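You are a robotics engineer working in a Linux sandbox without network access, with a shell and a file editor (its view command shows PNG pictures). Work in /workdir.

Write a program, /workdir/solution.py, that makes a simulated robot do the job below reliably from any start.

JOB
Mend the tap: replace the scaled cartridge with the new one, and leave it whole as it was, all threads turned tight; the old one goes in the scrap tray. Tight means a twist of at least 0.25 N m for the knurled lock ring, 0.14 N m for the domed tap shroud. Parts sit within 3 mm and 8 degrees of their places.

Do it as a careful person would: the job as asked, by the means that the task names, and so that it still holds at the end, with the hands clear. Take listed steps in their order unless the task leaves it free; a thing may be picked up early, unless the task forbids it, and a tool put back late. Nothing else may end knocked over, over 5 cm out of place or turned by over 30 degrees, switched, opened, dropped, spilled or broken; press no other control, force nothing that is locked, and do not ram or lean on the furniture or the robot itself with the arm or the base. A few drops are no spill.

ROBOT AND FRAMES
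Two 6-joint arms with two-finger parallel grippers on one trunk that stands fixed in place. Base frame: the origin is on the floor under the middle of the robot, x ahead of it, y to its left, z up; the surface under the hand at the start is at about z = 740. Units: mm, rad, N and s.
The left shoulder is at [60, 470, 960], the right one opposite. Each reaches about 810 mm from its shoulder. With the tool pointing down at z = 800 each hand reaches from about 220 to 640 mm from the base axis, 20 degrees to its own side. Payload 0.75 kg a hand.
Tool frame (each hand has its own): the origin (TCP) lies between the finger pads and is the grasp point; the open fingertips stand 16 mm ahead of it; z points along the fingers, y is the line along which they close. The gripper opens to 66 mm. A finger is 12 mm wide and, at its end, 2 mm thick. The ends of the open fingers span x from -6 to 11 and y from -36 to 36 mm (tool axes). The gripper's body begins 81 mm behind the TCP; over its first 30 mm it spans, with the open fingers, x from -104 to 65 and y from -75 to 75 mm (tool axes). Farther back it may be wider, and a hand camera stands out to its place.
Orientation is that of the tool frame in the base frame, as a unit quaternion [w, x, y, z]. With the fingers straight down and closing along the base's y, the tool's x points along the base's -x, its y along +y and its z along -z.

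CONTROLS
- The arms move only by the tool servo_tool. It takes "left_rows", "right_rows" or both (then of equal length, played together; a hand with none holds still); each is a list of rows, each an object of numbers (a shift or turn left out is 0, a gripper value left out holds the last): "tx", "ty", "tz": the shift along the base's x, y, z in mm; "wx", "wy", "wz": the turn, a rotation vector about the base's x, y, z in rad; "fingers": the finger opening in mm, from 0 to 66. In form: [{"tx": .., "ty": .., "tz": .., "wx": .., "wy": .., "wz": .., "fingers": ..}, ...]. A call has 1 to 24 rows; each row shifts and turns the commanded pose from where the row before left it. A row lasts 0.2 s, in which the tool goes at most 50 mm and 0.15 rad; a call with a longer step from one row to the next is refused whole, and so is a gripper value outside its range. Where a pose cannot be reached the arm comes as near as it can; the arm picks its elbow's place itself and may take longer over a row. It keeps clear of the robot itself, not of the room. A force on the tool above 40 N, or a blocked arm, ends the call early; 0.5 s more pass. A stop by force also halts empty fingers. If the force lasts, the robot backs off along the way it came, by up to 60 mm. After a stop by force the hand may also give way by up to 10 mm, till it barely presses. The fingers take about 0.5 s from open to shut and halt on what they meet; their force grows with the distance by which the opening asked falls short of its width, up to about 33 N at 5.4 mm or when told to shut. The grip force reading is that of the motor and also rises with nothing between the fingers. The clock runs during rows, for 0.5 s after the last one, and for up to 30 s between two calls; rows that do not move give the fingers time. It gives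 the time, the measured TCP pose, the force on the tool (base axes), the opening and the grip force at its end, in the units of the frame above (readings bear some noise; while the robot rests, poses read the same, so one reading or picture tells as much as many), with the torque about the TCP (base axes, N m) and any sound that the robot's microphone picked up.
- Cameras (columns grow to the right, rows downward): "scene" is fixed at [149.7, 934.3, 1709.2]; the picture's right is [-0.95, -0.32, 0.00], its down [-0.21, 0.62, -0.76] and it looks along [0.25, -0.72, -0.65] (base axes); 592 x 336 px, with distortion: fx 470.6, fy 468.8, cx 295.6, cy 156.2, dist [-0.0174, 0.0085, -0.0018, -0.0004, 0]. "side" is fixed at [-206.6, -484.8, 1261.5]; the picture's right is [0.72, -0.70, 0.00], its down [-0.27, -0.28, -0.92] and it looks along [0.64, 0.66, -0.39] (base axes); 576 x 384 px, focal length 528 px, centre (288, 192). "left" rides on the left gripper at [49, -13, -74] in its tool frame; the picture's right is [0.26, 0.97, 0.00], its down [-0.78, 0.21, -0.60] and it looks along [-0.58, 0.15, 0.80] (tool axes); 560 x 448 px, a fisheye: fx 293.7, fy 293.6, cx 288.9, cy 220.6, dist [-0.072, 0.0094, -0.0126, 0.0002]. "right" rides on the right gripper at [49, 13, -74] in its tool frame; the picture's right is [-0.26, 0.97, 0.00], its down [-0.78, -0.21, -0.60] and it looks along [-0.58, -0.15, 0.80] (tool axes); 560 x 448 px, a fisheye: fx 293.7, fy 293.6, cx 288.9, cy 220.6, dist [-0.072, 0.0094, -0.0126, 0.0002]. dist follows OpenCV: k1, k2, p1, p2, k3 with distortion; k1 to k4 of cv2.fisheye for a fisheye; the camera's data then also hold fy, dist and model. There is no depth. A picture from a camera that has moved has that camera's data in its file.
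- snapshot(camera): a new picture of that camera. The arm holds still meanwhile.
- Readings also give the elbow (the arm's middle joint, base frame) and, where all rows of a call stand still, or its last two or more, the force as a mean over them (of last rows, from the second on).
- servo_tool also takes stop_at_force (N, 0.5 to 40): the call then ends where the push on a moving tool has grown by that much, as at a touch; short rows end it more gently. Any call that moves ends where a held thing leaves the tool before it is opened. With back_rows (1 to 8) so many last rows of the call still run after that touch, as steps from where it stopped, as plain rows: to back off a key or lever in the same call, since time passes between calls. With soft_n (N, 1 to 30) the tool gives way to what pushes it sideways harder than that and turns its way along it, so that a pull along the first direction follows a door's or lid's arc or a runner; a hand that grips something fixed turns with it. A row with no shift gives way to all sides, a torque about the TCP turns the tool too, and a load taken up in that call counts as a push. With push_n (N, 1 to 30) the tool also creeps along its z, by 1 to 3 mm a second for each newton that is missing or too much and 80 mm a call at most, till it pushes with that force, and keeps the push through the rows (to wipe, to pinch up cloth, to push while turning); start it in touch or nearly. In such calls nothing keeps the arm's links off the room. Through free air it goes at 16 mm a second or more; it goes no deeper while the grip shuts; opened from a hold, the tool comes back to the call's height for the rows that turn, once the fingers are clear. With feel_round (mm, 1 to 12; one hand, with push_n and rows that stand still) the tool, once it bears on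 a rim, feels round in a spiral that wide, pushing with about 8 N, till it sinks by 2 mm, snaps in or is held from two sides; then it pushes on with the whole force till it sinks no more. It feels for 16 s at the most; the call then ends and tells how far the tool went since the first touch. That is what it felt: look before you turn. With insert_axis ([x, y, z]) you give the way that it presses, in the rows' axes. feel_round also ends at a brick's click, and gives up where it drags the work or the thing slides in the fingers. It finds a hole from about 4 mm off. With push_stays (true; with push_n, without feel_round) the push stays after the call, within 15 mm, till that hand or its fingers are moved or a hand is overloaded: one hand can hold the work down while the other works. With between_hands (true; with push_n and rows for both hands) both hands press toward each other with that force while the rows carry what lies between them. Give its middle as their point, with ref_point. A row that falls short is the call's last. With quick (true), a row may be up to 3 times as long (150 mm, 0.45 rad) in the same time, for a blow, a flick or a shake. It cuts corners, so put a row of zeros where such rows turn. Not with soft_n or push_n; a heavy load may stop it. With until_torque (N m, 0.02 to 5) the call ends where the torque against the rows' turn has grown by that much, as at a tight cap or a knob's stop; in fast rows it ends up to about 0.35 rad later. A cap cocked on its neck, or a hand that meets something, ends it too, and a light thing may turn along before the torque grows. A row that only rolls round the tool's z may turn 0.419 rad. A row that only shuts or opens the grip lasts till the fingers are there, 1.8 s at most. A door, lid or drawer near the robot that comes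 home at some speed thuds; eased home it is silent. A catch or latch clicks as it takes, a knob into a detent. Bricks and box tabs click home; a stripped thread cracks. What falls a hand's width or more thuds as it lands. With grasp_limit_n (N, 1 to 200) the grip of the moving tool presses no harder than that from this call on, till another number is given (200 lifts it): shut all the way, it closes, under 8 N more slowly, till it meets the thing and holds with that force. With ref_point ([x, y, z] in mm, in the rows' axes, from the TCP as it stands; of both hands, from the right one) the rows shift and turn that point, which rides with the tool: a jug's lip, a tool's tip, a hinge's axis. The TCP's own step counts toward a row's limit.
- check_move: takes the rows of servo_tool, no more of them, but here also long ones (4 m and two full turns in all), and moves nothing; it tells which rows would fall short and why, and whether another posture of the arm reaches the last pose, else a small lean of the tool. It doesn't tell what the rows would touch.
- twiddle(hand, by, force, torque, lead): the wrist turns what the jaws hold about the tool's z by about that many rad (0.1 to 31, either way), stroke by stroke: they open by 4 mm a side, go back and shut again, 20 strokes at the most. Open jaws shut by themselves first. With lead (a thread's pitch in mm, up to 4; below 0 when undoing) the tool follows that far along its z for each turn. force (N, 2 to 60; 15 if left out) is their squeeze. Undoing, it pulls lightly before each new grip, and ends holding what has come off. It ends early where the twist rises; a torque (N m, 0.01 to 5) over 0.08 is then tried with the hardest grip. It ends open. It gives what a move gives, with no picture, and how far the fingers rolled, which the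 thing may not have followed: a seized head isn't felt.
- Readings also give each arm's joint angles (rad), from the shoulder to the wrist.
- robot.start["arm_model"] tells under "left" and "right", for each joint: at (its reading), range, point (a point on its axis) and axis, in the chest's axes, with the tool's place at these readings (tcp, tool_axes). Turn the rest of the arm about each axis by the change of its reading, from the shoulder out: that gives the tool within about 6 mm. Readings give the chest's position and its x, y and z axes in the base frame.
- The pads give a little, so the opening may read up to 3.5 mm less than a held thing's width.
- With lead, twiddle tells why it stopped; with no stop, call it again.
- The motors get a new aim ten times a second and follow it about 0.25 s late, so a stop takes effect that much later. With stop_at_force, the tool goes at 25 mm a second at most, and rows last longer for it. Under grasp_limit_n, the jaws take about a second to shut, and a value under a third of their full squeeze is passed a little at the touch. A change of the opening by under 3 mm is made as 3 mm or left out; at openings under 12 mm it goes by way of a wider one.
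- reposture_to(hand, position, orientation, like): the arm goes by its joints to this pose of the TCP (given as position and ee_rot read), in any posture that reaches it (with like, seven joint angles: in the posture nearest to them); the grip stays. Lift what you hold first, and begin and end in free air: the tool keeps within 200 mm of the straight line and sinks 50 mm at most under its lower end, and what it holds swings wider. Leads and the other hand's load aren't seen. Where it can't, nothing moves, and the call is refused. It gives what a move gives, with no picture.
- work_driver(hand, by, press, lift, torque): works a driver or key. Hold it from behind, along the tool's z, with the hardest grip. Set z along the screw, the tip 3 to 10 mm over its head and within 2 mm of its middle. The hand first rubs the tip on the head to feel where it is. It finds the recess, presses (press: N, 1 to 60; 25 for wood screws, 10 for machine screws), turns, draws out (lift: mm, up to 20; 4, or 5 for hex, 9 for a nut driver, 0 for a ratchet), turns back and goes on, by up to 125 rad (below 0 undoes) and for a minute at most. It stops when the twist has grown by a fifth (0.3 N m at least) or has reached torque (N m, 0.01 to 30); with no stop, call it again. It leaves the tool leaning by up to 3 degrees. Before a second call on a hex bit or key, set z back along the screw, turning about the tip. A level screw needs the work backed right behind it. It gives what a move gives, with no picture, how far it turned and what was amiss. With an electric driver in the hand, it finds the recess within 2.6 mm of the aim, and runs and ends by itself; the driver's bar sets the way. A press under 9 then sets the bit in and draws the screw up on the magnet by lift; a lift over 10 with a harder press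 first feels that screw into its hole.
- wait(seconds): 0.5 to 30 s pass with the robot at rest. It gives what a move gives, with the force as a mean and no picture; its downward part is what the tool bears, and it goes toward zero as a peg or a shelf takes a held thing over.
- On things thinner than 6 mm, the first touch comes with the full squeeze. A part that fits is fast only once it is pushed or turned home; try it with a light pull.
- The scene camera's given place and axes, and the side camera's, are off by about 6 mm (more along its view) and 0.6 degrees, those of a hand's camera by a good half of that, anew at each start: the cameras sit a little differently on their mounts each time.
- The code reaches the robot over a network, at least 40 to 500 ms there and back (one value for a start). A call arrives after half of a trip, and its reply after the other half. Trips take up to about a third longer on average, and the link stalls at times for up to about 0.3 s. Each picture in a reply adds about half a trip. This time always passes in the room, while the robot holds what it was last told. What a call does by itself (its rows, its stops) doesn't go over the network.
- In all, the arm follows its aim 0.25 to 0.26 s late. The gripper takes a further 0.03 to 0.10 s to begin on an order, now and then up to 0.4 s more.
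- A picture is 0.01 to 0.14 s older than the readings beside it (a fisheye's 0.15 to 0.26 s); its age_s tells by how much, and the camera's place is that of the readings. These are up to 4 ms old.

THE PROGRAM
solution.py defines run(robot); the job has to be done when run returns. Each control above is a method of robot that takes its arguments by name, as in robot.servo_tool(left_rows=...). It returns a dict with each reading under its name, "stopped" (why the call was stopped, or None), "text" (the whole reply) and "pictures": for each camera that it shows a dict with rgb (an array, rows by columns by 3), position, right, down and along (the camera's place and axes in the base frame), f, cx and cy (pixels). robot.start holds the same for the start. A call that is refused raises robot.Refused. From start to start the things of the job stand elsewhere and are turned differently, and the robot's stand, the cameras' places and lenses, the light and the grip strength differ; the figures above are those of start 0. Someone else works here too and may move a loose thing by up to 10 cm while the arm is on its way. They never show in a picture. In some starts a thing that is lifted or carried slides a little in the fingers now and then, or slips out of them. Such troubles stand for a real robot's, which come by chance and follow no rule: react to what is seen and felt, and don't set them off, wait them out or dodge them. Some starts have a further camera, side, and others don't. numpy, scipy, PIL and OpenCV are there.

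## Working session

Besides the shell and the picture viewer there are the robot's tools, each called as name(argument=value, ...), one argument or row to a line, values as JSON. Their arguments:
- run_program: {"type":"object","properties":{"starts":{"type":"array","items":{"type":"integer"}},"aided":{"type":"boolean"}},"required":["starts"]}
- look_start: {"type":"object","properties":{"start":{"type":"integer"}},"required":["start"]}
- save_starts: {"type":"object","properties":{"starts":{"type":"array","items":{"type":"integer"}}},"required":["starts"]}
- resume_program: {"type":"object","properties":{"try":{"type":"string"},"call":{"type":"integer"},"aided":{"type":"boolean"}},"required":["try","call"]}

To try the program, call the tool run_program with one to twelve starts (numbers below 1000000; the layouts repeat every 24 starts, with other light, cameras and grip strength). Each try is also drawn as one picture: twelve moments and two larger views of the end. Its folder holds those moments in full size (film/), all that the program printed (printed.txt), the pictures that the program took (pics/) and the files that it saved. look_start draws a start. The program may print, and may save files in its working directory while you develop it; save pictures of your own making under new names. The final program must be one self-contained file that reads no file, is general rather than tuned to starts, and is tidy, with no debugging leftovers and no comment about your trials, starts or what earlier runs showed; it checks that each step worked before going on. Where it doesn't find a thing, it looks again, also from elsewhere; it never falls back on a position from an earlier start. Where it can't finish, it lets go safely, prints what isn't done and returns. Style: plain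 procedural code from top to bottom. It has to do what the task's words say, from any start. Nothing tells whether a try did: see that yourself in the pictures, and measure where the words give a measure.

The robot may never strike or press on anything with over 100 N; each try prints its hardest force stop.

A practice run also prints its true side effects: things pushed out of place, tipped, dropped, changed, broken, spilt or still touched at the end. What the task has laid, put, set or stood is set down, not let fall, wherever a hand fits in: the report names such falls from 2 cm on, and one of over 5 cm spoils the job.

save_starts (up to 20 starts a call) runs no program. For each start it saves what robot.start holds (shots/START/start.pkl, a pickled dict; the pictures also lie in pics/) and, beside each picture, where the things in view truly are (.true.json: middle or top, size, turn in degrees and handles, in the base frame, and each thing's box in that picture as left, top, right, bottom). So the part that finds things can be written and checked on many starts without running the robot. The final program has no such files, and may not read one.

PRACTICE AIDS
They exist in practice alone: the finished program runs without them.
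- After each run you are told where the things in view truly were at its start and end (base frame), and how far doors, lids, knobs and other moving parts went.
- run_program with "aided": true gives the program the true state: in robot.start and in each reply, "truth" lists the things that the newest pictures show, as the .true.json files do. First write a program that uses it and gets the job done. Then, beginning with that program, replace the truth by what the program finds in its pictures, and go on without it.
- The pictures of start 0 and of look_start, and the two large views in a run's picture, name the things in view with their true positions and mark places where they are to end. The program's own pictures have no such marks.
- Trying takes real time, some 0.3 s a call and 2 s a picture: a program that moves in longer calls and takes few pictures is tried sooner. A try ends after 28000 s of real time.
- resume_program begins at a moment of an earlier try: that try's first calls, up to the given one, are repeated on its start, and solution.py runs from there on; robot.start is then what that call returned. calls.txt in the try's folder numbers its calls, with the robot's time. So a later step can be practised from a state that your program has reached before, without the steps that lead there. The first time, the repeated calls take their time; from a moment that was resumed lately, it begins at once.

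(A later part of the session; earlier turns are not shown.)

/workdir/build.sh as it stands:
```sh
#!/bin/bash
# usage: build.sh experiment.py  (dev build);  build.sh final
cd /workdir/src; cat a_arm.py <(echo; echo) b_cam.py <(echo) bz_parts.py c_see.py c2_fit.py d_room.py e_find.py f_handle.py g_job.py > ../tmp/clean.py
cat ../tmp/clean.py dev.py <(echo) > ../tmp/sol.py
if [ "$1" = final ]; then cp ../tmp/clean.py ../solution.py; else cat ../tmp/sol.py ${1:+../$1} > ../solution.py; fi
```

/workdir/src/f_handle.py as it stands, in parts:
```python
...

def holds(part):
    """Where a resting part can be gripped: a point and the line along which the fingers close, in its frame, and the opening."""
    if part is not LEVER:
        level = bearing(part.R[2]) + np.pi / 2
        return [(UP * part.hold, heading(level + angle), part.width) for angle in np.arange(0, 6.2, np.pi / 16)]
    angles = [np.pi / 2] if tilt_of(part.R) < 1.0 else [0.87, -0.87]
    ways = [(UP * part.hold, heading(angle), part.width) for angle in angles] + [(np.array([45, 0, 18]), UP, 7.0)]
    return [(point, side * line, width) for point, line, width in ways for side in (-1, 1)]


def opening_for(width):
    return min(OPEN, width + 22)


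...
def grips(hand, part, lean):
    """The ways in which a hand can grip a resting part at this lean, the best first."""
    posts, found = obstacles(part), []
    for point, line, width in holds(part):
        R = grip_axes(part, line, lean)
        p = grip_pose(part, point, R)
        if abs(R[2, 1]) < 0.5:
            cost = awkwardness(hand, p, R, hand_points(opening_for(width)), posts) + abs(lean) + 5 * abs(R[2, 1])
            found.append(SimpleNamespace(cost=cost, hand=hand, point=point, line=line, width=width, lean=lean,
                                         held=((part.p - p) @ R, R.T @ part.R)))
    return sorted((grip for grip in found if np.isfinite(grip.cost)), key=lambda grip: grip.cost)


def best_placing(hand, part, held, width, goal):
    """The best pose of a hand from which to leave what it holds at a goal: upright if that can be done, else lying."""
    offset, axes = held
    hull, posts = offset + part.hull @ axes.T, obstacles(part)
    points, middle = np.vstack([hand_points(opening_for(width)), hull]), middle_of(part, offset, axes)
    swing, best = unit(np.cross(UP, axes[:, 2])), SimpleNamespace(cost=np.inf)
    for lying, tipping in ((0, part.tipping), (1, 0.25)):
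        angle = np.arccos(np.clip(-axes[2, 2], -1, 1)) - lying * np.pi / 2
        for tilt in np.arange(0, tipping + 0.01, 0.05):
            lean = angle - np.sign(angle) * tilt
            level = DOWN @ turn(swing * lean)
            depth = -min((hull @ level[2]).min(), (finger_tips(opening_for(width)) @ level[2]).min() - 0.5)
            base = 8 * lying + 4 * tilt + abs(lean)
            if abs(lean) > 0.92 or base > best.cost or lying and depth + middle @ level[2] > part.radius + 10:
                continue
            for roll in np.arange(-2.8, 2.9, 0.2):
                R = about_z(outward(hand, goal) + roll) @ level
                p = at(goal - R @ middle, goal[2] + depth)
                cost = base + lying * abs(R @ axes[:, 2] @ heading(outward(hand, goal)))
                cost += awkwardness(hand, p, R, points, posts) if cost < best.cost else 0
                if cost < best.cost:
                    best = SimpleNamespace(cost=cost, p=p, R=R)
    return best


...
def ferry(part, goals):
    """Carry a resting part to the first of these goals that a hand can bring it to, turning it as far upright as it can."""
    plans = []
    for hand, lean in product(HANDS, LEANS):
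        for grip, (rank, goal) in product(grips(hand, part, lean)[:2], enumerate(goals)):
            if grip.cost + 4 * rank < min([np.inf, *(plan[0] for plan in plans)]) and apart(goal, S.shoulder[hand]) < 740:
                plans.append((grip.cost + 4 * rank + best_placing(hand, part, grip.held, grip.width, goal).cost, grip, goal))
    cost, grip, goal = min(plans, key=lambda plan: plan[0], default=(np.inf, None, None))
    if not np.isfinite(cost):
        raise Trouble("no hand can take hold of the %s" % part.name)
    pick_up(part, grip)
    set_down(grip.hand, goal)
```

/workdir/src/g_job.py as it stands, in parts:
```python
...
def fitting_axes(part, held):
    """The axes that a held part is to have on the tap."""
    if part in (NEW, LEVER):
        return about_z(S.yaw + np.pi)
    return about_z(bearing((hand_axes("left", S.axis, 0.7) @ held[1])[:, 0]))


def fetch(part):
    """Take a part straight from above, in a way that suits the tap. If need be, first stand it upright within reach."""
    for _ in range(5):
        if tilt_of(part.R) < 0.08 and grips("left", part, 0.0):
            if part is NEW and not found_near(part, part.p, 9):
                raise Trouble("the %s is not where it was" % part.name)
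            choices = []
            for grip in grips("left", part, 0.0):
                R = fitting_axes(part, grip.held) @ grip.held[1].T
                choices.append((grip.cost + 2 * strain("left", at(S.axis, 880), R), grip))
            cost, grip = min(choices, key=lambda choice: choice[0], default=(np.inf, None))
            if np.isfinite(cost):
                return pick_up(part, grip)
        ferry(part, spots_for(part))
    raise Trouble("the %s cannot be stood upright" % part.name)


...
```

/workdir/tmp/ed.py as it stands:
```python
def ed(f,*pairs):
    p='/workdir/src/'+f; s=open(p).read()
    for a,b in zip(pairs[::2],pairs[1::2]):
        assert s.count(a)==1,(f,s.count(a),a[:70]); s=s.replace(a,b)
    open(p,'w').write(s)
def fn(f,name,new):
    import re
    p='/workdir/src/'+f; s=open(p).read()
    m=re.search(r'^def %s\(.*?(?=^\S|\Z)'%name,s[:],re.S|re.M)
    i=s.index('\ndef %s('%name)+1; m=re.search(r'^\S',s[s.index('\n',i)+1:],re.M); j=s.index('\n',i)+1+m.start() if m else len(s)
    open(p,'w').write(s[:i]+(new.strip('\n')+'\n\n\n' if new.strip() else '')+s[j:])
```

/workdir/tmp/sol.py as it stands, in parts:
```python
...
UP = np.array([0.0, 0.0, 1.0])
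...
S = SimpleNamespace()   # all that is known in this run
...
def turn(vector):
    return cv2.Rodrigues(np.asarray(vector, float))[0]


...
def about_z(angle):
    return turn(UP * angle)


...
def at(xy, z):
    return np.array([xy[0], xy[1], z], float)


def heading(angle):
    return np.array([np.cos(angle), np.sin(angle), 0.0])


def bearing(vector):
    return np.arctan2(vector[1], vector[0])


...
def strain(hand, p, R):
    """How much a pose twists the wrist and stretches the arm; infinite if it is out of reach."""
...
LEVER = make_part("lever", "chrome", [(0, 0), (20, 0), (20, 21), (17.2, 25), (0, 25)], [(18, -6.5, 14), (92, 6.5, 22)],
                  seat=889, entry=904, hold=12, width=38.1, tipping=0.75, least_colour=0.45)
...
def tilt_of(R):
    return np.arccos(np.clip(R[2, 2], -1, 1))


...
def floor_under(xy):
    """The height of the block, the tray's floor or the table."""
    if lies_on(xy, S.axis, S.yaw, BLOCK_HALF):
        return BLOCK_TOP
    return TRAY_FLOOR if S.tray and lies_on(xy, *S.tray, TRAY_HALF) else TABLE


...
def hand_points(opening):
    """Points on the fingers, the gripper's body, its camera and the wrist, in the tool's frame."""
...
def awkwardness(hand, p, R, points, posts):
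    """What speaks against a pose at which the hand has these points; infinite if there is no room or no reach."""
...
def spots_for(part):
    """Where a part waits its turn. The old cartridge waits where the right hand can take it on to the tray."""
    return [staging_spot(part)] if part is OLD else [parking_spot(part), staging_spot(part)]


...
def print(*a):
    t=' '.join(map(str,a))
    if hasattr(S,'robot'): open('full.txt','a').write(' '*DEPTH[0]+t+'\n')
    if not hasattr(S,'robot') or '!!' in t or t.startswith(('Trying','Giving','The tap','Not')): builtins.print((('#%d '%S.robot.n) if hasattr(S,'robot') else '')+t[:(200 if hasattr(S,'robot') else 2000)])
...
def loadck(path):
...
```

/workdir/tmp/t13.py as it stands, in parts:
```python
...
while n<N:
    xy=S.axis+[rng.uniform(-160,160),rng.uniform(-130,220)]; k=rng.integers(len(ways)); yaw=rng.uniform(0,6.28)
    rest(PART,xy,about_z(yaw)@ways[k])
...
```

```bash
cd /workdir && for d in runs/02[3-9]_*; do if [ -f $d/full.txt ]; then grep -n -A14 "left the tool" $d/full.txt | grep -E "left the tool|found_near.* OK|found_on_tap.* OK" | sed "s|^|$d |" | cut -c1-200; fi; done; grep -l "left the tool" runs/*/printed.txt | head -30
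```

```text
runs/023_start1 50:x #222 p [396.5 318.4 938.3] tilt [ 0.5 -1. ] yaw -7.5 F [1.0, -1.2, 0.9] M [0.11, 0.05, 0.04] w 9.2 0.2 lag [0 0 0 0 0 0] heard: thud | stopped in row 8 (left hand): the held thing
runs/023_start22 24:x #124 p [467.6 187.6 949.3] tilt [0.4 0.1] yaw 56.7 F [-3.5, 3.4, -1.6] M [-0.09, -0.06, -0.01] w 0.0 22.7 lag [0 0 0 0 0 0] stopped in row 7 (left hand): the held thing left the 
runs/026_start22 49:      ~#302 stopped in row 7 (right hand): the held thing left the tool; the commanded pose is now the measured one
runs/026_start22 56-  fit found_near scaled cartridge v29 OK e 0.44 c 0.82 mid [416.6 -93.5 757.6] tilt 89.9 moved [-62.4 -67.1 -72.1] | true d [-0.4 -1.4 -1.6] tilt 90
runs/028_start56 9:     ~#64 stopped in row 12 (left hand): the held thing left the tool; the commanded pose is now the measured one
runs/028_start56 14-  fit found_near lever v11 OK e 0.58 c 0.93 mid [425.4 353.6 751.9] tilt 178.2 moved [ -30.2  -30.8 -145.8] | true d [35.8  1.8  0.1] tilt 180
runs/028_start57 81:    ~#462 stopped in row 6 (left hand): the held thing left the tool; the commanded pose is now the measured one
runs/028_start57 86-  fit found_near thrust washer v47 OK e 0.82 c 0.93 mid [344.  412.7 743.4] tilt 0.6 moved [  3.5   8.8 -94.2] | true d [-0.1 -0.3 -0.4] tilt 0
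runs/028_start57 95- fit found_on_tap thrust washer v53 OK e 0.41 c 0.38 mid [476.8 147.9 864.7] tilt 0.1 moved [ 0.3 -0.3 -0.3] | true d [0.7 0.3 0.3] tilt 0
runs/028_start60 101:    ~#641 stopped in row 5 (left hand): the held thing left the tool; the commanded pose is now the measured one
runs/028_start60 106-  fit found_near shroud v58 OK e 0.66 c 0.59 mid [381.2 295.8 763.6] tilt 0.1 moved [ -5.2  -1.7 -81. ] | true d [ 0.6 -0.3  0.4] tilt 0
```

```bash
cd /workdir/tmp && cat > e1.py <<'E'
from ed import *
fn('f_handle.py','holds','''
def holds(part):
    """Where a resting part can be gripped: a point and the fingers' line of closing in its frame, the opening, and a cost."""
    if part is not LEVER:
        level = bearing(part.R[2]) + np.pi / 2
        return [(UP * part.hold, heading(level + angle), part.width, 0) for angle in np.arange(0, 6.2, np.pi / 16)]
    best = np.pi / 2 if tilt_of(part.R) < 1.0 else 0.87
    ways = [(UP * part.hold, heading(side * angle), part.width, 3 * abs(angle - best))
            for angle in (0.87, 1.2, np.pi / 2) for side in (-1, 1)]
    ways += [(np.array([45, 0, 18]), UP, 7.0, 0), (np.array([70, 0, 18]), UP, 7.0, 3), (UP * 12.5, UP, 23.5, 2)]
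    ways += [(np.array([x, 0, 18]), heading(np.pi / 2), 12.0, cost) for x, cost in ((45, 3), (70, 5))]
    return [(point, side * line, width, cost) for point, line, width, cost in ways for side in (-1, 1)]
''')
ed('f_handle.py',
'for point, line, width in holds(part):','for point, line, width, cost in holds(part):',
'cost = awkwardness(hand, p, R, hand_points(opening_for(width)), posts) + abs(lean)','cost += awkwardness(hand, p, R, hand_points(opening_for(width)), posts) + abs(lean)',
'upright if that can be done, else lying."""','upright, else lying, else upside down."""',
'((0, part.tipping), (1, 0.25)):','((0, part.tipping), (1, 0.25), (2, 0)):',
'or lying and depth','or lying == 1 and depth')
ed('g_job.py','''            for grip in grips("left", part, 0.0):
                R = fitting_axes(part, grip.held) @ grip.held[1].T
                choices.append((grip.cost + 2 * strain("left", at(S.axis, 880), R), grip))
''','''            for grip in grips("left", part, 0.0):
                R = fitting_axes(part, grip.held) @ grip.held[1].T
                if grip.width == part.width:
                    choices.append((grip.cost + 2 * strain("left", at(S.axis, 880), R), grip))
''')
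E
python3 e1.py && cd .. && ./build.sh && cd tmp && sed -i 's/xy=S.axis+\[rng.uniform(-160,160),rng.uniform(-130,220)\]/xy=S.axis+(spots_for(PART)[0][:2]-S.axis)*rng.uniform(0,0.8)+rng.normal(0,50,2)/' t13.py && (python3 t13.py lever 0 40 > o1.txt & python3 t13.py lever 1 40 > o2.txt; wait); cat o1.txt o2.txt
```

```text
ok  [ 43. 351.] 0 3.4 left lean 0.00 cost 0.1 w 38.1 tilt after 0.00 bar z 0.00
ok  [-54. 313.] 1 0.2 left lean -0.70 cost 0.8 w 38.1 tilt after 1.57 bar z 0.76
ok  [ 29. 220.] 0 6.3 left lean -0.20 cost 0.8 w 38.1 tilt after 0.00 bar z 0.00
ok  [-47. 338.] 3 2.4 left lean 0.00 cost 0.2 w 7.0 tilt after 0.70 bar z -0.09
ok  [ 59. 146.] 1 2.5 left lean 0.80 cost 3.1 w 38.1 tilt after 1.62 bar z 0.76
ok  [ 51. 394.] 0 5.2 left lean 0.00 cost 0.2 w 38.1 tilt after 0.00 bar z 0.00
ok  [-80. 262.] 0 0.4 left lean 0.00 cost 1.0 w 38.1 tilt after 0.00 bar z 0.00
ok  [ 11. 133.] 3 1.4 left lean -0.50 cost 1.0 w 7.0 tilt after 0.70 bar z 0.22
ok  [  2. 180.] 3 5.9 left lean 0.35 cost 1.6 w 7.0 tilt after 0.70 bar z -0.31
BAD [ 78. -17.] 3 0.9 no hand can take hold of the lever
ok  [-16. 295.] 3 3.0 left lean 0.00 cost 0.0 w 7.0 tilt after 0.70 bar z -0.09
ok  [ 19. 127.] 3 3.4 left lean -0.20 cost 1.4 w 7.0 tilt after 0.70 bar z 0.03
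ok  [-75. 112.] 1 4.6 left lean 0.00 cost 0.8 w 38.1 tilt after 3.14 bar z 0.00
ok  [  4. 175.] 1 4.8 left lean 0.00 cost 0.6 w 38.1 tilt after 3.14 bar z 0.00
ok  [ 22. 133.] 0 5.3 left lean -0.50 cost 2.1 w 38.1 tilt after 0.00 bar z 0.00
ok  [ -0. 205.] 2 5.1 left lean -0.35 cost 1.0 w 7.0 tilt after 0.70 bar z -0.31
ok  [ 37. 279.] 0 3.7 left lean 0.00 cost 0.2 w 38.1 tilt after 0.00 bar z 0.00
ok  [ -4. 304.] 2 5.7 left lean 0.00 cost 0.1 w 7.0 tilt after 0.70 bar z -0.09
ok  [ 45. 107.] 3 1.7 left lean -0.70 cost 2.0 w 7.0 tilt after 0.70 bar z 0.34
ok  [-87. 252.] 3 2.0 left lean 0.00 cost 1.7 w 7.0 tilt after 0.70 bar z -0.09
ok  [ -2. 107.] 1 6.0 left lean -0.35 cost 2.3 w 38.1 tilt after 3.14 bar z 0.00
ok  [-97. 360.] 2 1.6 left lean 0.00 cost 0.3 w 7.0 tilt after 0.70 bar z -0.09
ok  [  3. 279.] 0 1.2 left lean 0.00 cost 0.3 w 38.1 tilt after 0.00 bar z 0.00
ok  [-32. 136.] 2 3.6 left lean -0.20 cost 3.8 w 23.5 tilt after 0.70 bar z 0.03
ok  [ 22. 241.] 0 3.1 left lean 0.00 cost 0.6 w 38.1 tilt after 0.00 bar z 0.00
ok  [-32. 332.] 1 0.5 left lean -0.70 cost 0.7 w 38.1 tilt after 1.57 bar z 0.76
BAD [152.  20.] 0 3.1 no hand can take hold of the lever
ok  [-36. 119.] 2 3.6 left lean 0.20 cost 2.5 w 7.0 tilt after 0.70 bar z -0.22
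ok  [ 55. 145.] 2 1.1 left lean -0.70 cost 1.7 w 7.0 tilt after 0.70 bar z 0.34
ok  [ -2. 160.] 3 4.4 left lean -0.60 cost 2.5 w 7.0 tilt after 0.70 bar z -0.44
ok  [ 23. 229.] 0 5.0 left lean 0.00 cost 2.5 w 38.1 tilt after 0.00 bar z 0.00
BAD [112.  40.] 1 0.7 no hand can take hold of the lever
ok  [-10. 174.] 2 5.3 left lean -0.35 cost 1.3 w 7.0 tilt after 0.70 bar z -0.31
ok  [-56. 187.] 0 4.4 left lean 0.00 cost 1.8 w 38.1 tilt after 0.00 bar z 0.00
ok  [-63.  80.] 0 2.7 left lean -0.20 cost 1.9 w 38.1 tilt after 0.00 bar z -0.00
ok  [  8. 260.] 1 4.5 left lean 0.60 cost 1.4 w 38.1 tilt after 1.82 bar z 0.74
ok  [ 46. 221.] 0 5.1 left lean 0.00 cost 0.5 w 38.1 tilt after 0.00 bar z 0.00
ok  [-63. 285.] 2 2.1 left lean 0.00 cost 0.2 w 7.0 tilt after 0.70 bar z -0.09
ok  [-11.  87.] 1 1.0 left lean -0.70 cost 3.2 w 38.1 tilt after 1.57 bar z 0.76
ok  [-36. 309.] 2 3.5 left lean 0.00 cost 0.1 w 7.0 tilt after 0.70 bar z -0.09
3 40 235.93217182159424
ok  [ 28. 187.] 3 2.0 left lean -0.35 cost 2.8 w 7.0 tilt after 0.70 bar z 0.13
ok  [ 22. 103.] 1 2.5 left lean 0.80 cost 3.4 w 38.1 tilt after 1.62 bar z 0.76
ok  [-160.  232.] 1 3.4 left lean 0.00 cost 0.6 w 38.1 tilt after 3.14 bar z 0.00
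ok  [ 83. 291.] 0 0.2 left lean 0.00 cost 0.1 w 38.1 tilt after 0.00 bar z 0.00
ok  [-11. 145.] 2 4.3 left lean -0.60 cost 1.7 w 7.0 tilt after 0.70 bar z -0.44
ok  [-60. 299.] 3 1.2 left lean 0.00 cost 0.3 w 7.0 tilt after 0.70 bar z -0.09
ok  [-11. 382.] 2 5.6 left lean 0.00 cost 0.2 w 7.0 tilt after 0.70 bar z -0.09
ok  [ 27. 153.] 1 5.8 left lean -0.60 cost 1.3 w 38.1 tilt after 3.14 bar z 0.00
ok  [ 22. 249.] 3 0.7 left lean 0.00 cost 0.2 w 7.0 tilt after 0.70 bar z -0.09
ok  [-44. 337.] 1 4.8 left lean -0.70 cost 0.9 w 38.1 tilt after 1.57 bar z 0.76
ok  [-31. 151.] 1 0.5 left lean -0.70 cost 2.9 w 38.1 tilt after 1.57 bar z 0.76
ok  [ 61. 160.] 2 3.2 left lean 0.35 cost 1.9 w 7.0 tilt after 0.70 bar z 0.13
ok  [ 18. 292.] 2 5.3 left lean 0.20 cost 0.5 w 7.0 tilt after 0.70 bar z -0.22
BAD [104.  -4.] 3 1.5 no hand can take hold of the lever
ok  [-13. 173.] 1 3.9 left lean -0.20 cost 1.3 w 38.1 tilt after 3.14 bar z 0.00
ok  [-29. 199.] 0 5.9 left lean 0.00 cost 3.7 w 38.1 tilt after 0.00 bar z 0.00
ok  [94. 77.] 1 2.3 left lean 0.60 cost 7.7 w 12.0 tilt after 1.67 bar z 1.00
ok  [ 55. 172.] 1 1.9 left lean 0.80 cost 2.6 w 38.1 tilt after 1.62 bar z 0.93
ok  [-23. 377.] 0 3.8 left lean 0.00 cost 0.1 w 38.1 tilt after 0.00 bar z 0.00
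ok  [-16. 191.] 3 0.2 left lean 0.50 cost 1.3 w 7.0 tilt after 0.70 bar z -0.39
ok  [ 80. 234.] 3 1.8 left lean 0.00 cost 0.3 w 7.0 tilt after 0.70 bar z -0.09
ok  [  6. 225.] 3 0.2 left lean 0.00 cost 0.1 w 7.0 tilt after 0.70 bar z -0.09
ok  [-14.  59.] 1 1.2 left lean -0.60 cost 3.0 w 38.1 tilt after 1.67 bar z 0.76
ok  [-40. 164.] 1 0.1 left lean -0.70 cost 2.5 w 38.1 tilt after 1.57 bar z 0.76
BAD [-19.  62.] 3 0.6 no hand can take hold of the lever
ok  [140. 172.] 0 2.9 left lean 0.35 cost 7.2 w 12.0 tilt after 0.15 bar z 0.15
ok  [ -4. -58.] 0 5.1 left lean 0.00 cost 2.7 w 38.1 tilt after 0.00 bar z 0.00
ok  [-34. 286.] 0 4.4 left lean 0.00 cost 0.4 w 38.1 tilt after 0.00 bar z 0.00
ok  [ 27. 323.] 3 0.4 left lean 0.00 cost 0.1 w 7.0 tilt after 0.70 bar z -0.09
BAD [ 38. 118.] 2 3.7 no hand can take hold of the lever
ok  [-83.  71.] 0 4.0 left lean 0.20 cost 3.5 w 38.1 tilt after 0.00 bar z -0.00
ok  [  9. 289.] 3 3.1 left lean 0.00 cost 1.1 w 7.0 tilt after 0.70 bar z -0.09
ok  [-68. 203.] 3 4.9 left lean 0.00 cost 3.9 w 23.5 tilt after 0.70 bar z -0.09
ok  [24. 96.] 0 1.9 left lean 0.60 cost 3.0 w 38.1 tilt after 0.00 bar z -0.00
ok  [-13. 148.] 0 4.2 left lean 0.20 cost 1.4 w 38.1 tilt after 0.00 bar z 0.00
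ok  [-66.  91.] 0 0.8 left lean -0.20 cost 3.6 w 38.1 tilt after 0.00 bar z -0.00
ok  [-51. 388.] 1 2.2 left lean -0.70 cost 1.1 w 38.1 tilt after 1.57 bar z 0.76
ok  [  2. 366.] 1 3.0 left lean 0.00 cost 0.1 w 38.1 tilt after 3.14 bar z 0.00
BAD [ 66. 128.] 0 0.6 no hand can take hold of the lever
ok  [-21. 154.] 3 2.5 left lean 0.20 cost 2.4 w 23.5 tilt after 0.70 bar z 0.03
4 40 271.3935022354126
```

```bash
cd /workdir/tmp && cat > t14.py <<'E'
from off import *
loadck('/workdir/runs/028_start59/ck_s7.pkl'); S.working='left'
def pick_up(part,grip): 
    global G; G=grip
def set_down(hand,goal):
    global PL,GOAL; PL=best_placing(hand,PART,G.held,G.width,goal); GOAL=goal
import off; off.pick_up=pick_up; off.set_down=set_down
def rest(part,xy,R): part.R=R; part.p=at(xy,floor_under(xy))-at(R[:2,2]*part.height/2,(part.hull@R[2]).min())
PART=LEVER
for xy in eval(sys.argv[1]):
  for yaw in np.arange(0,6.2,0.5):
    rest(PART,xy,about_z(yaw)@turn([np.pi,0,0])); t=time.time(); out=''
    for k in range(4):
        try: ferry(PART,spots_for(PART))
        except Trouble as e: out+=' BAD'; break
        R=PL.R@G.held[1]; out+=' | %s %.2f w%.0f->%.2f (%.2f)'%(G.hand[0],G.lean,G.width,tilt_of(R),R[2,0])
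        if tilt_of(R)<2.5: break
        rest(PART,GOAL,R)
    print(xy,yaw,out,'%.0fs'%(time.time()-t),flush=True)
E
sed -i 's/grips(hand, part, lean)\[:2\]/grips(hand, part, lean)[:4 if part is LEVER else 2]/' ../src/f_handle.py; (cd ..; ./build.sh); (python3 t14.py "[(480,510)]" > o1.txt & python3 t14.py "[(450,270)]" > o2.txt; wait); cat o1.txt o2.txt
```

```text
Traceback (most recent call last):
  File "/workdir/tmp/t14.py", line 19, in <module>
    print(xy,yaw,out,'%.0fs'%(time.time()-t),flush=True)
    ~~~~~^^^^^^^^^^^^^^^^^^^^^^^^^^^^^^^^^^^^^^^^^^^^^^^
TypeError: print() got an unexpected keyword argument 'flush'
Traceback (most recent call last):
  File "/workdir/tmp/t14.py", line 19, in <module>
    print(xy,yaw,out,'%.0fs'%(time.time()-t),flush=True)
    ~~~~~^^^^^^^^^^^^^^^^^^^^^^^^^^^^^^^^^^^^^^^^^^^^^^^
TypeError: print() got an unexpected keyword argument 'flush'
```

```bash
cd /workdir/tmp && sed -i 's/,flush=True//' t14.py; (python3 t14.py "[(480,510)]" > o1.txt & python3 t14.py "[(450,270)]" > o2.txt; wait); cat o1.txt o2.txt
```

```text
(480, 510) 0.0  | l -0.70 w38->1.57 (0.76) 30s
(480, 510) 0.5  | l -0.70 w38->1.57 (0.76) 28s
(480, 510) 1.0  | l -0.70 w38->1.57 (0.76) 34s
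(480, 510) 1.5  | l -0.70 w38->1.57 (0.76) 28s
(480, 510) 2.0  | l -0.70 w38->1.57 (0.76) 22s
(480, 510) 2.5  | l -0.70 w38->1.57 (0.76) 26s
(480, 510) 3.0  | l -0.70 w38->1.57 (0.76) 22s
(480, 510) 3.5  | l -0.60 w38->1.67 (0.76) 24s
(480, 510) 4.0  | l 0.80 w38->1.62 (0.76) 25s
(480, 510) 4.5  | l 0.80 w38->1.62 (0.76) 28s
(480, 510) 5.0  | l -0.70 w38->1.57 (0.76) 31s
(480, 510) 5.5  | l -0.70 w38->1.57 (0.76) 31s
(480, 510) 6.0  | l -0.70 w38->1.57 (0.76) 29s
(450, 270) 0.0  | l -0.35 w38->3.14 (0.00) | l 0.80 w38->1.62 (0.76) 35s
(450, 270) 0.5  | l 0.80 w38->1.62 (0.76) 22s
(450, 270) 1.0  | l 0.70 w12->1.57 (1.00) 32s
(450, 270) 1.5  | l -0.70 w38->1.57 (0.76) 30s
(450, 270) 2.0  | l -0.70 w38->1.57 (0.76) 8s
(450, 270) 2.5  | l -0.50 w38->1.77 (0.75) 9s
(450, 270) 3.0  | l -0.50 w38->1.77 (0.91) 10s
(450, 270) 3.5  | l -0.50 w38->1.77 (0.91) 11s
(450, 270) 4.0  | l -0.50 w38->1.77 (0.75) 17s
(450, 270) 4.5  | l -0.20 w38->3.14 (0.00) | l -0.70 w38->1.57 (0.76) 37s
(450, 270) 5.0  | l 0.00 w38->3.14 (-0.00) | l 0.80 w38->1.62 (0.76) 37s
(450, 270) 5.5  | l -0.20 w38->3.14 (0.00) | l -0.70 w38->1.57 (0.76) 36s
(450, 270) 6.0  | l -0.20 w38->3.14 (0.00) | l 0.80 w38->1.62 (0.76) 37s
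```

```bash
cd /workdir && ./build.sh
```

```text
(no output)
```

run_program(
  starts=[58,50,61,62,65,67,70,71],
  aided=true,
)

```text
start 58: the program ran to its end; ended at 1446 s after 852 calls; force stops 0; side effects: none; picture: runs/031_start58/film.png
truly, at the start (base frame, mm): new cartridge middle [472.0, -16.0, 779.0], turned 69.0 degrees; domed tap shroud middle [470.0, 135.0, 864.0], turned -90.0 degrees; tap lever middle [434.0, 135.0, 902.0], turned -90.0 degrees; scrap tray top [475.0, -140.0, 744.0], turned -90.0 degrees; scrap tray middle [475.0, -140.0, 751.0], turned -90.0 degrees
truly, at the end (base frame, mm): new cartridge middle [469.0, 135.0, 865.0], turned -90.0 degrees; domed tap shroud middle [470.0, 135.0, 864.0], turned 163.0 degrees; tap lever middle [434.0, 135.0, 902.0], turned -90.0 degrees; scaled cartridge middle [475.0, -138.0, 783.0], turned -164.0 degrees; scrap tray top [475.0, -140.0, 744.0], turned -90.0 degrees; scrap tray middle [475.0, -140.0, 751.0], turned -90.0 degrees
#613 Trying again: the shroud is not where it was.
#846 The tap is mended.

start 50: the program ran to its end; ended at 1563 s after 825 calls; force stops 0; side effects: none; picture: runs/031_start50/film.png
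truly, at the start (base frame, mm): new cartridge middle [477.0, -20.0, 779.0], turned 154.0 degrees; domed tap shroud middle [470.0, 135.0, 864.0], turned -90.0 degrees; tap lever middle [434.0, 135.0, 902.0], turned -90.0 degrees; scrap tray top [475.0, -140.0, 744.0], turned -90.0 degrees; scrap tray middle [475.0, -140.0, 751.0], turned -90.0 degrees; tap leaflet middle [710.0, 14.0, 873.0], turned -104.0 degrees
truly, at the end (base frame, mm): new cartridge middle [469.0, 135.0, 865.0], turned -90.0 degrees; domed tap shroud middle [470.0, 135.0, 864.0], turned 167.0 degrees; tap lever middle [434.0, 133.0, 902.0], turned -87.0 degrees; scaled cartridge middle [476.0, -139.0, 783.0], turned -173.0 degrees; scrap tray top [475.0, -140.0, 744.0], turned -90.0 degrees; scrap tray middle [475.0, -140.0, 751.0], turned -90.0 degrees
#629 Trying again: the shroud has turned in the fingers.
#819 The tap is mended.

start 61: the program ran to its end; ended at 1740 s after 1060 calls; force stops 0; side effects: none; picture: runs/031_start61/film.png
truly, at the start (base frame, mm): new cartridge middle [528.0, 14.0, 779.0], turned 98.0 degrees; domed tap shroud middle [470.0, 135.0, 864.0], turned -90.0 degrees; tap lever middle [434.0, 135.0, 902.0], turned -90.0 degrees; scrap tray top [475.0, -140.0, 744.0], turned -90.0 degrees; scrap tray middle [475.0, -140.0, 751.0], turned -90.0 degrees
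truly, at the end (base frame, mm): new cartridge middle [469.0, 135.0, 865.0], turned -87.0 degrees; domed tap shroud middle [470.0, 135.0, 864.0], turned 170.0 degrees; tap lever middle [434.0, 133.0, 902.0], turned -87.0 degrees; scaled cartridge middle [472.0, -142.0, 783.0], turned -171.0 degrees; scrap tray top [475.0, -140.0, 744.0], turned -90.0 degrees; scrap tray middle [475.0, -140.0, 751.0], turned -90.0 degrees
#811 Trying again: the shroud does not go onto the tap.
#1054 The tap is mended.

start 62: the program ran to its end; ended at 1818 s after 856 calls; force stops 1, the hardest at 40 N; side effects: none; picture: runs/031_start62/film.png
truly, at the start (base frame, mm): new cartridge middle [448.0, 37.0, 779.0], turned -10.0 degrees; domed tap shroud middle [520.0, 135.0, 864.0], turned -90.0 degrees; tap lever middle [484.0, 135.0, 902.0], turned -90.0 degrees; scrap tray top [525.0, -140.0, 744.0], turned -90.0 degrees; scrap tray middle [525.0, -140.0, 751.0], turned -90.0 degrees
truly, at the end (base frame, mm): new cartridge middle [518.0, 135.0, 865.0], turned -90.0 degrees; domed tap shroud middle [520.0, 135.0, 864.0], turned 167.0 degrees; tap lever middle [484.0, 135.0, 902.0], turned -90.0 degrees; scaled cartridge middle [524.0, -143.0, 783.0], turned -169.0 degrees; scrap tray top [525.0, -140.0, 744.0], turned -90.0 degrees; scrap tray middle [525.0, -140.0, 751.0], turned -90.0 degrees
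#165 Trying again: the fingers did not close on the hot limit ring.
#850 The tap is mended.

start 65: the program ran to its end; ended at 1732 s after 1072 calls; force stops 1, the hardest at 41 N; side effects: none; picture: runs/031_start65/film.png
truly, at the start (base frame, mm): new cartridge middle [421.0, 263.0, 779.0], turned -107.0 degrees; domed tap shroud middle [520.0, 135.0, 864.0], turned -90.0 degrees; tap lever middle [484.0, 135.0, 902.0], turned -90.0 degrees; scrap tray top [525.0, -140.0, 744.0], turned -90.0 degrees; scrap tray middle [525.0, -140.0, 751.0], turned -90.0 degrees
truly, at the end (base frame, mm): new cartridge middle [518.0, 135.0, 865.0], turned -91.0 degrees; domed tap shroud middle [520.0, 135.0, 864.0], turned 170.0 degrees; tap lever middle [484.0, 136.0, 902.0], turned -91.0 degrees; scaled cartridge middle [523.0, -139.0, 783.0], turned -162.0 degrees; scrap tray top [525.0, -140.0, 744.0], turned -90.0 degrees; scrap tray middle [525.0, -140.0, 751.0], turned -90.0 degrees
#491 Trying again: the new cartridge does not go onto the tap.
#1066 The tap is mended.

start 67: the program ran to its end; ended at 1606 s after 814 calls; force stops 0; side effects: none; picture: runs/031_start67/film.png
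truly, at the start (base frame, mm): new cartridge middle [593.0, -58.0, 779.0], turned 33.0 degrees; domed tap shroud middle [470.0, 135.0, 864.0], turned -90.0 degrees; tap lever middle [434.0, 135.0, 902.0], turned -90.0 degrees; scrap tray top [475.0, -140.0, 744.0], turned -90.0 degrees; scrap tray middle [475.0, -140.0, 751.0], turned -90.0 degrees
truly, at the end (base frame, mm): new cartridge middle [469.0, 135.0, 865.0], turned -87.0 degrees; domed tap shroud middle [470.0, 135.0, 864.0], turned -175.0 degrees; tap lever middle [434.0, 135.0, 902.0], turned -90.0 degrees; scaled cartridge middle [471.0, -142.0, 783.0], turned -159.0 degrees; scrap tray top [475.0, -140.0, 744.0], turned -90.0 degrees; scrap tray middle [475.0, -140.0, 751.0], turned -90.0 degrees
#808 The tap is mended.

start 70: the program ran to its end; ended at 1546 s after 838 calls; force stops 1, the hardest at 40 N; side effects: none; picture: runs/031_start70/film.png
truly, at the start (base frame, mm): new cartridge middle [366.0, 121.0, 779.0], turned 140.0 degrees; domed tap shroud middle [520.0, 135.0, 864.0], turned -90.0 degrees; tap lever middle [484.0, 135.0, 902.0], turned -90.0 degrees; scrap tray top [529.0, -31.0, 744.0], turned -70.0 degrees; scrap tray middle [529.0, -31.0, 751.0], turned -70.0 degrees
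truly, at the end (base frame, mm): new cartridge middle [519.0, 135.0, 865.0], turned -90.0 degrees; domed tap shroud middle [520.0, 135.0, 864.0], turned 171.0 degrees; tap lever middle [484.0, 135.0, 902.0], turned -90.0 degrees; scaled cartridge middle [530.0, -27.0, 783.0], turned -157.0 degrees; scrap tray top [529.0, -31.0, 744.0], turned -70.0 degrees
#832 The tap is mended.

start 71: the program ran to its end; ended at 1411 s after 822 calls; force stops 1, the hardest at 42 N; side effects: none; picture: runs/031_start71/film.png
truly, at the start (base frame, mm): new cartridge middle [453.0, 169.0, 779.0], turned 123.0 degrees; domed tap shroud middle [470.0, 85.0, 864.0], turned -90.0 degrees; tap lever middle [434.0, 85.0, 902.0], turned -90.0 degrees; scrap tray top [526.0, -96.0, 744.0], turned -7.0 degrees; scrap tray middle [526.0, -96.0, 751.0], turned -7.0 degrees
truly, at the end (base frame, mm): new cartridge middle [468.0, 85.0, 865.0], turned -86.0 degrees; domed tap shroud middle [470.0, 85.0, 864.0], turned 168.0 degrees; tap lever middle [434.0, 85.0, 902.0], turned -90.0 degrees; scaled cartridge middle [524.0, -93.0, 783.0], turned -156.0 degrees; scrap tray top [526.0, -96.0, 744.0], turned -7.0 degrees; scrap tray middle [526.0, -96.0, 751.0], turned -7.0 degrees
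#816 The tap is mended.
```

```bash
cd /workdir; for s in 62 65 70 71; do echo == $s; grep -n -B6 -A4 "force" runs/031_start$s/full.txt | cut -c1-220; done; echo; grep -n -A50 "put_on(shroud" runs/031_start61/full.txt | cut -c1-200 | head -90
```

```text
== 62
63-  fit locate new cartridge v28 OK e 0.44 c 0.90 mid [446.4  35.1 779. ] tilt 0.0 moved [ 0.   0.2 -0. ] | true d [ 0.3 -0.6  0. ] tilt 0 dyaw 0
64- fit see_load new cartridge v29 OK e 0.44 c 0.56 mid [518.8 130.7 906.2] tilt 0.8 moved [-0.2 -0.6  0. ] | true d [-0.2 -0.2 -0.2] tilt 1 dyaw 0
65- fit see_load new cartridge v30 OK e 0.45 c 0.61 mid [518.7 130.6 899.2] tilt 0.3 moved [-0.3  0.1  0. ] | true d [-0.  -0.1 -0.2] tilt 0 dyaw 1
66- sink(new cartridge, [520. 129. 881.], R) #433
67-  -> True z-seat 0.1
68- press_home(new cartridge) #447
69:     ~#458 stopped in row 13 (left hand): the force on the tool passed its limit at 40 N (the readings are from after the stop); the commanded pose is now the measured one
70- fit found_on_tap new cartridge v33 OK e 0.44 c 0.81 mid [519.5 130.7 864.7] tilt 0.5 moved [ 0.4  0.3 -0.3] | true d [ 0.1 -0.3  0.3] tilt 1 dyaw -0
71-CK s8 470
72-put_on(thrust washer) #470
73- take_off(thrust washer) #470
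== 65
113- draw_off(new cartridge) #577
114- fit see_load new cartridge v51 OK e 0.49 c 0.60 mid [516.4 134.6 905.7] tilt 0.6 moved [-0.1 -0.1 -0.1] | true d [0.1 0.1 0.3] tilt 1 dyaw -0
115- fit see_load new cartridge v52 OK e 0.50 c 0.59 mid [517.  133.8 899.8] tilt 0.3 moved [0.2 0.1 0.2] | true d [-0.5 -0.1  0.2] tilt 0 dyaw 1
116- sink(new cartridge, [519. 133. 881.], R) #593
117-  -> True z-seat -0.5
118- press_home(new cartridge) #608
119:     ~#628 stopped in row 15 (left hand): the force on the tool passed its limit at 41 N (the readings are from after the stop); the commanded pose is now the measured one
120- fit found_on_tap new cartridge v55 OK e 0.41 c 0.82 mid [516.8 133.9 864.6] tilt 0.2 moved [-0.2  0.3 -0.4] | true d [-0.3 -0.3  0.4] tilt 0 dyaw -1
121-CK s8 640
122-put_on(thrust washer) #640
123- take_off(thrust washer) #640
== 70
58-  fit locate new cartridge v25 OK e 0.51 c 0.92 mid [360.2 114.9 779. ] tilt 0.0 moved [-0.1 -0.1 -0. ] | true d [-0.5  0.5  0. ] tilt 0 dyaw 0
59- fit see_load new cartridge v26 OK e 0.46 c 0.47 mid [514.8 130.3 907. ] tilt 0.9 moved [0.2 1.2 0.3] | true d [-0.5 -0.1 -0. ] tilt 1 dyaw 0
60- fit see_load new cartridge v27 OK e 0.45 c 0.47 mid [515.4 129.3 901.2] tilt 0.1 moved [ 0.2 -0.2 -0. ] | true d [-0.1 -0.1 -0.2] tilt 0 dyaw -0
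61- sink(new cartridge, [516. 129. 882.], R) #386
62-  -> True z-seat -0.2
63- press_home(new cartridge) #396
64:     ~#409 stopped in row 16 (left hand): the force on the tool passed its limit at 40 N (the readings are from after the stop); the commanded pose is now the measured one
65- fit found_on_tap new cartridge v30 OK e 0.42 c 0.82 mid [515.  129.  864.8] tilt 0.2 moved [ 0.2 -0.2 -0.2] | true d [0.3 0.2 0.2] tilt 0 dyaw -0
66-CK s8 421
67-put_on(thrust washer) #421
68- take_off(thrust washer) #421
== 71
58-  fit locate new cartridge v25 OK e 0.47 c 0.87 mid [443.  163.8 779. ] tilt 0.0 moved [-0.   0.3  0. ] | true d [ 0.6 -0.4 -0. ] tilt 0 dyaw 0
59- fit see_load new cartridge v26 OK e 0.46 c 0.47 mid [461.7  80.4 906.6] tilt 0.5 moved [ 0.1 -0.   0. ] | true d [-0.   0.7  0.4] tilt 1 dyaw 1
60- fit see_load new cartridge v27 OK e 0.45 c 0.42 mid [461.9  79.4 900.4] tilt 0.3 moved [-0.3  0.2  0. ] | true d [ 0.8  0.7 -0.4] tilt 0 dyaw 1
61- sink(new cartridge, [462.  82. 880.], R) #376
62-  -> True z-seat -0.3
63- press_home(new cartridge) #388
64:     ~#402 stopped in row 18 (left hand): the force on the tool passed its limit at 42 N (the readings are from after the stop); the commanded pose is now the measured one
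65- fit found_on_tap new cartridge v30 OK e 0.43 c 0.82 mid [461.1  80.4 864.6] tilt 0.2 moved [-0.1  0.3 -0.4] | true d [-0.4 -0.2  0.4] tilt 0 dyaw -1
66-CK s8 414
67-put_on(thrust washer) #414
68- take_off(thrust washer) #414

113:put_on(shroud) #677
114- take_off(shroud) #677
115- pick_up(shroud, left lean 0.00 cost 0.0) #677
116-  fit locate shroud v56 OK e 0.64 c 0.47 mid [382.  299.1 763.6] tilt 0.0 moved [0.  0.1 0. ] | true d [-0.3  0.2  0.4] tilt 0
117- fit see_load shroud v57 OK e 0.47 c 0.33 mid [483.3 139.  938.4] tilt 0.7 moved [ 1.7  0.9 -0.1] | true d [-0.1 -0.3 -0.4] tilt 0
118- fit see_load shroud v58 OK e 0.49 c 0.28 mid [482.5 137.4 900.5] tilt 0.4 moved [-0.3  0.1 -0.2] | true d [ 0.7 -0.7  0.5] tilt 0
119- sink(shroud, [483. 137. 867.], R) #708
120-  -> False z-seat 31.4
121- draw_off(shroud) #710
122- fit see_load shroud v59 OK e 0.48 c 0.35 mid [483.1 137.2 939.3] tilt 0.7 moved [ 0.2 -0.1  0.2] | true d [ 0.1 -0.6  0.7] tilt 1
123- fit see_load shroud v60 OK e 0.46 c 0.28 mid [482.1 137.2 900.6] tilt 0.6 moved [ 0.2  0.1 -0.2] | true d [ 0.1 -0.5  0.4] tilt 0
124- sink(shroud, [482. 137. 867.], R) #723
125-  -> False z-seat 31.8
126- draw_off(shroud) #725
127- fit see_load shroud v61 OK e 0.49 c 0.35 mid [481.5 138.6 938.4] tilt 0.4 moved [-0.4 -0.1  0.1] | true d [0.7 0.  0.6] tilt 1
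128- fit see_load shroud v62 OK e 0.46 c 0.28 mid [482.2 137.9 900.4] tilt 0.4 moved [0.2 0.1 0.1] | true d [-0.  -0.3  0.6] tilt 0
129- sink(shroud, [483. 137. 867.], R) #744
130-  -> False z-seat 31.9
131- draw_off(shroud) #746
132- fit see_load shroud v63 OK e 0.49 c 0.34 mid [482.1 138.5 935.5] tilt 0.1 moved [-0.2 -0.1 -0.2] | true d [ 0.2 -0.8  0.5] tilt 1
133- fit see_load shroud v64 OK e 0.47 c 0.28 mid [482.5 137.4 900.3] tilt 0.4 moved [0.1 0.1 0. ] | true d [-0.3 -0.8  0.7] tilt 1
134- sink(shroud, [481. 137. 867.], R) #767
135-  -> False z-seat 32.0
136- draw_off(shroud) #769
137- fit see_load shroud v65 OK e 0.48 c 0.33 mid [482.2 137.5 935. ] tilt 0.4 moved [ 0.1 -0.1 -0.1] | true d [-0.  -0.8  0. ] tilt 1
138- fit see_load shroud v66 OK e 0.47 c 0.28 mid [481.4 138.5 902.2] tilt 0.7 moved [-0.1  0.2  0.4] | true d [-0.2 -0.8  0.8] tilt 0
139- sink(shroud, [482. 138. 867.], R) #791
140-  -> False z-seat 32.3
141- draw_off(shroud) #793
142- fit see_load shroud v67 OK e 0.48 c 0.34 mid [482.5 137.8 937.2] tilt 0.6 moved [ 0.2 -0.  -0.2] | true d [-0.3 -0.1 -0.2] tilt 1
143- fit see_load shroud v68 OK e 0.45 c 0.28 mid [482.2 137.4 899.3] tilt 0.6 moved [-0. -0.  0.] | true d [-0.  -0.8  0.7] tilt 1
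144- sink(shroud, [482. 136. 867.], R) #807
145-  -> False z-seat 31.6
146- draw_off(shroud) #809
147-Trying again: the shroud does not go onto the tap.
148-free_hand(left) #811
149- draw_off(shroud) #812
150- set_down(left, [380. 300. 740.]) #814
151-  fit see_load shroud v69 OK e 0.48 c 0.28 mid [377.6 301.8 784.8] tilt 0.5 moved [-0.7 -0.1  0.5] | true d [ 0.  -0.5  0.2] tilt 1
152-  fit locate shroud v70 OK e 0.66 c 0.51 mid [382.1 299.1 763.6] tilt 0.0 moved [ 0.9 -0.5  0. ] | true d [-0.4  0.2  0.4] tilt 0
153-search(shroud) #825
154- found_near(shroud, [382. 299. 764.]) #825
155-  fit found_near shroud v73 OK e 0.67 c 0.56 mid [382.1 298.9 763.4] tilt 0.1 moved [ 0.1 -0.2 -0.2] | true d [-0.5  0.4  0.6] tilt 0
156:put_on(shroud) #836
157- take_off(shroud) #836
158- pick_up(shroud, left lean 0.00 cost 0.0) #836
159-  fit locate shroud v74 OK e 0.65 c 0.47 mid [382.1 299.  763.6] tilt 0.0 moved [-0.1  0.1  0. ] | true d [-0.4  0.3  0.4] tilt 0
160- fit see_load shroud v75 OK e 0.45 c 0.33 mid [482.9 139.  936.6] tilt 0.4 moved [ 0.9  1.4 -0.3] | true d [ 0.3 -0.4  0.4] tilt 0
161- fit see_load shroud v76 OK e 0.48 c 0.28 mid [482.9 137.7 901.6] tilt 0.7 moved [ 0.2  0.2 -0.2] | true d [0.3 0.  0.4] tilt 0
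162- sink(shroud, [482. 137. 867.], R) #871
163-  -> True z-seat 2.8
164- screw_on(shroud) #878
165- fit found_on_tap shroud v79 OK e 0.58 c 0.68 mid [482.2 137.6 863.1] tilt 0.2 moved [-0.  -0.  -0.5] | true d [0.  0.  0.9] tilt 0
166-CK s12 970
167-put_on(lever) #970
168- take_off(lever) #970
169- pick_up(lever, left lean 0.00 cost 0.0) #970
170-  fit locate lever v80 OK e 0.58 c 0.82 mid [449.7 560.3 752.5] tilt 0.0 moved [0.4 0.1 0. ] | true d [-0.1  0.9 -0.5] tilt 0 dyaw -0
171- fit see_load lever v81 OK e 0.45 c 0.75 mid [483.8 138.7 924.2] tilt 1.0 moved [0.8 1.3 0. ] | true d [-0.6 -0.7 -0.2] tilt 1 dyaw -1
172- fit see_load lever v82 OK e 0.44 c 0.73 mid [481.8 137.4 922.2] tilt 0.3 moved [-0.3 -0.2 -0.4] | true d [-0.6  0.2  0.8] tilt 1 dyaw 0
173- sink(lever, [485. 137. 910.], R) #995
174-  -> False z-seat 13.3
175- draw_off(lever) #997
176- fit see_load lever v83 OK e 0.46 c 0.77 mid [482.9 138.2 927.5] tilt 0.7 moved [ 0.7  0.  -0.1] | true d [-0.7 -0.6  1.5] tilt 1 dyaw 0
177- fit see_load lever v84 OK e 0.47 c 0.77 mid [482.6 137.8 922.5] tilt 0.9 moved [ 0.1  0.2 -0.4] | true d [-1.4 -0.1  2.5] tilt 1 dyaw 0
178- sink(lever, [484. 137. 911.], R) #1008
179-  -> False z-seat 12.7
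180- draw_off(lever) #1011
181- fit see_load lever v85 OK e 0.48 c 0.76 mid [482.7 137.2 927.8] tilt 0.8 moved [ 0.4 -0.2 -0.1] | true d [-1.5  0.1  3.2] tilt 2 dyaw 1
182- fit see_load lever v86 OK e 0.48 c 0.76 mid [482.  138.  921.7] tilt 0.3 moved [-0.1  0.2 -0.3] | true d [-0.8 -0.3  3.3] tilt 2 dyaw 0
183- sink(lever, [485. 137. 911.], R) #1026
184-  -> True z-seat 0.1
185- press_home(lever) #1033
186-     ~#1042 heard: snap
187- fit found_on_tap lever v89 OK e 0.41 c 0.95 mid [482.2 137.5 900.9] tilt 0.2 moved [-0.  -0.2 -0.6] | true d [-0.   0.   1.1] tilt 0 dyaw -0
188-The tap is mended.
189-free_hand(left) #1054
190-cpu 126 calls 1060 views 90 mem 236
```

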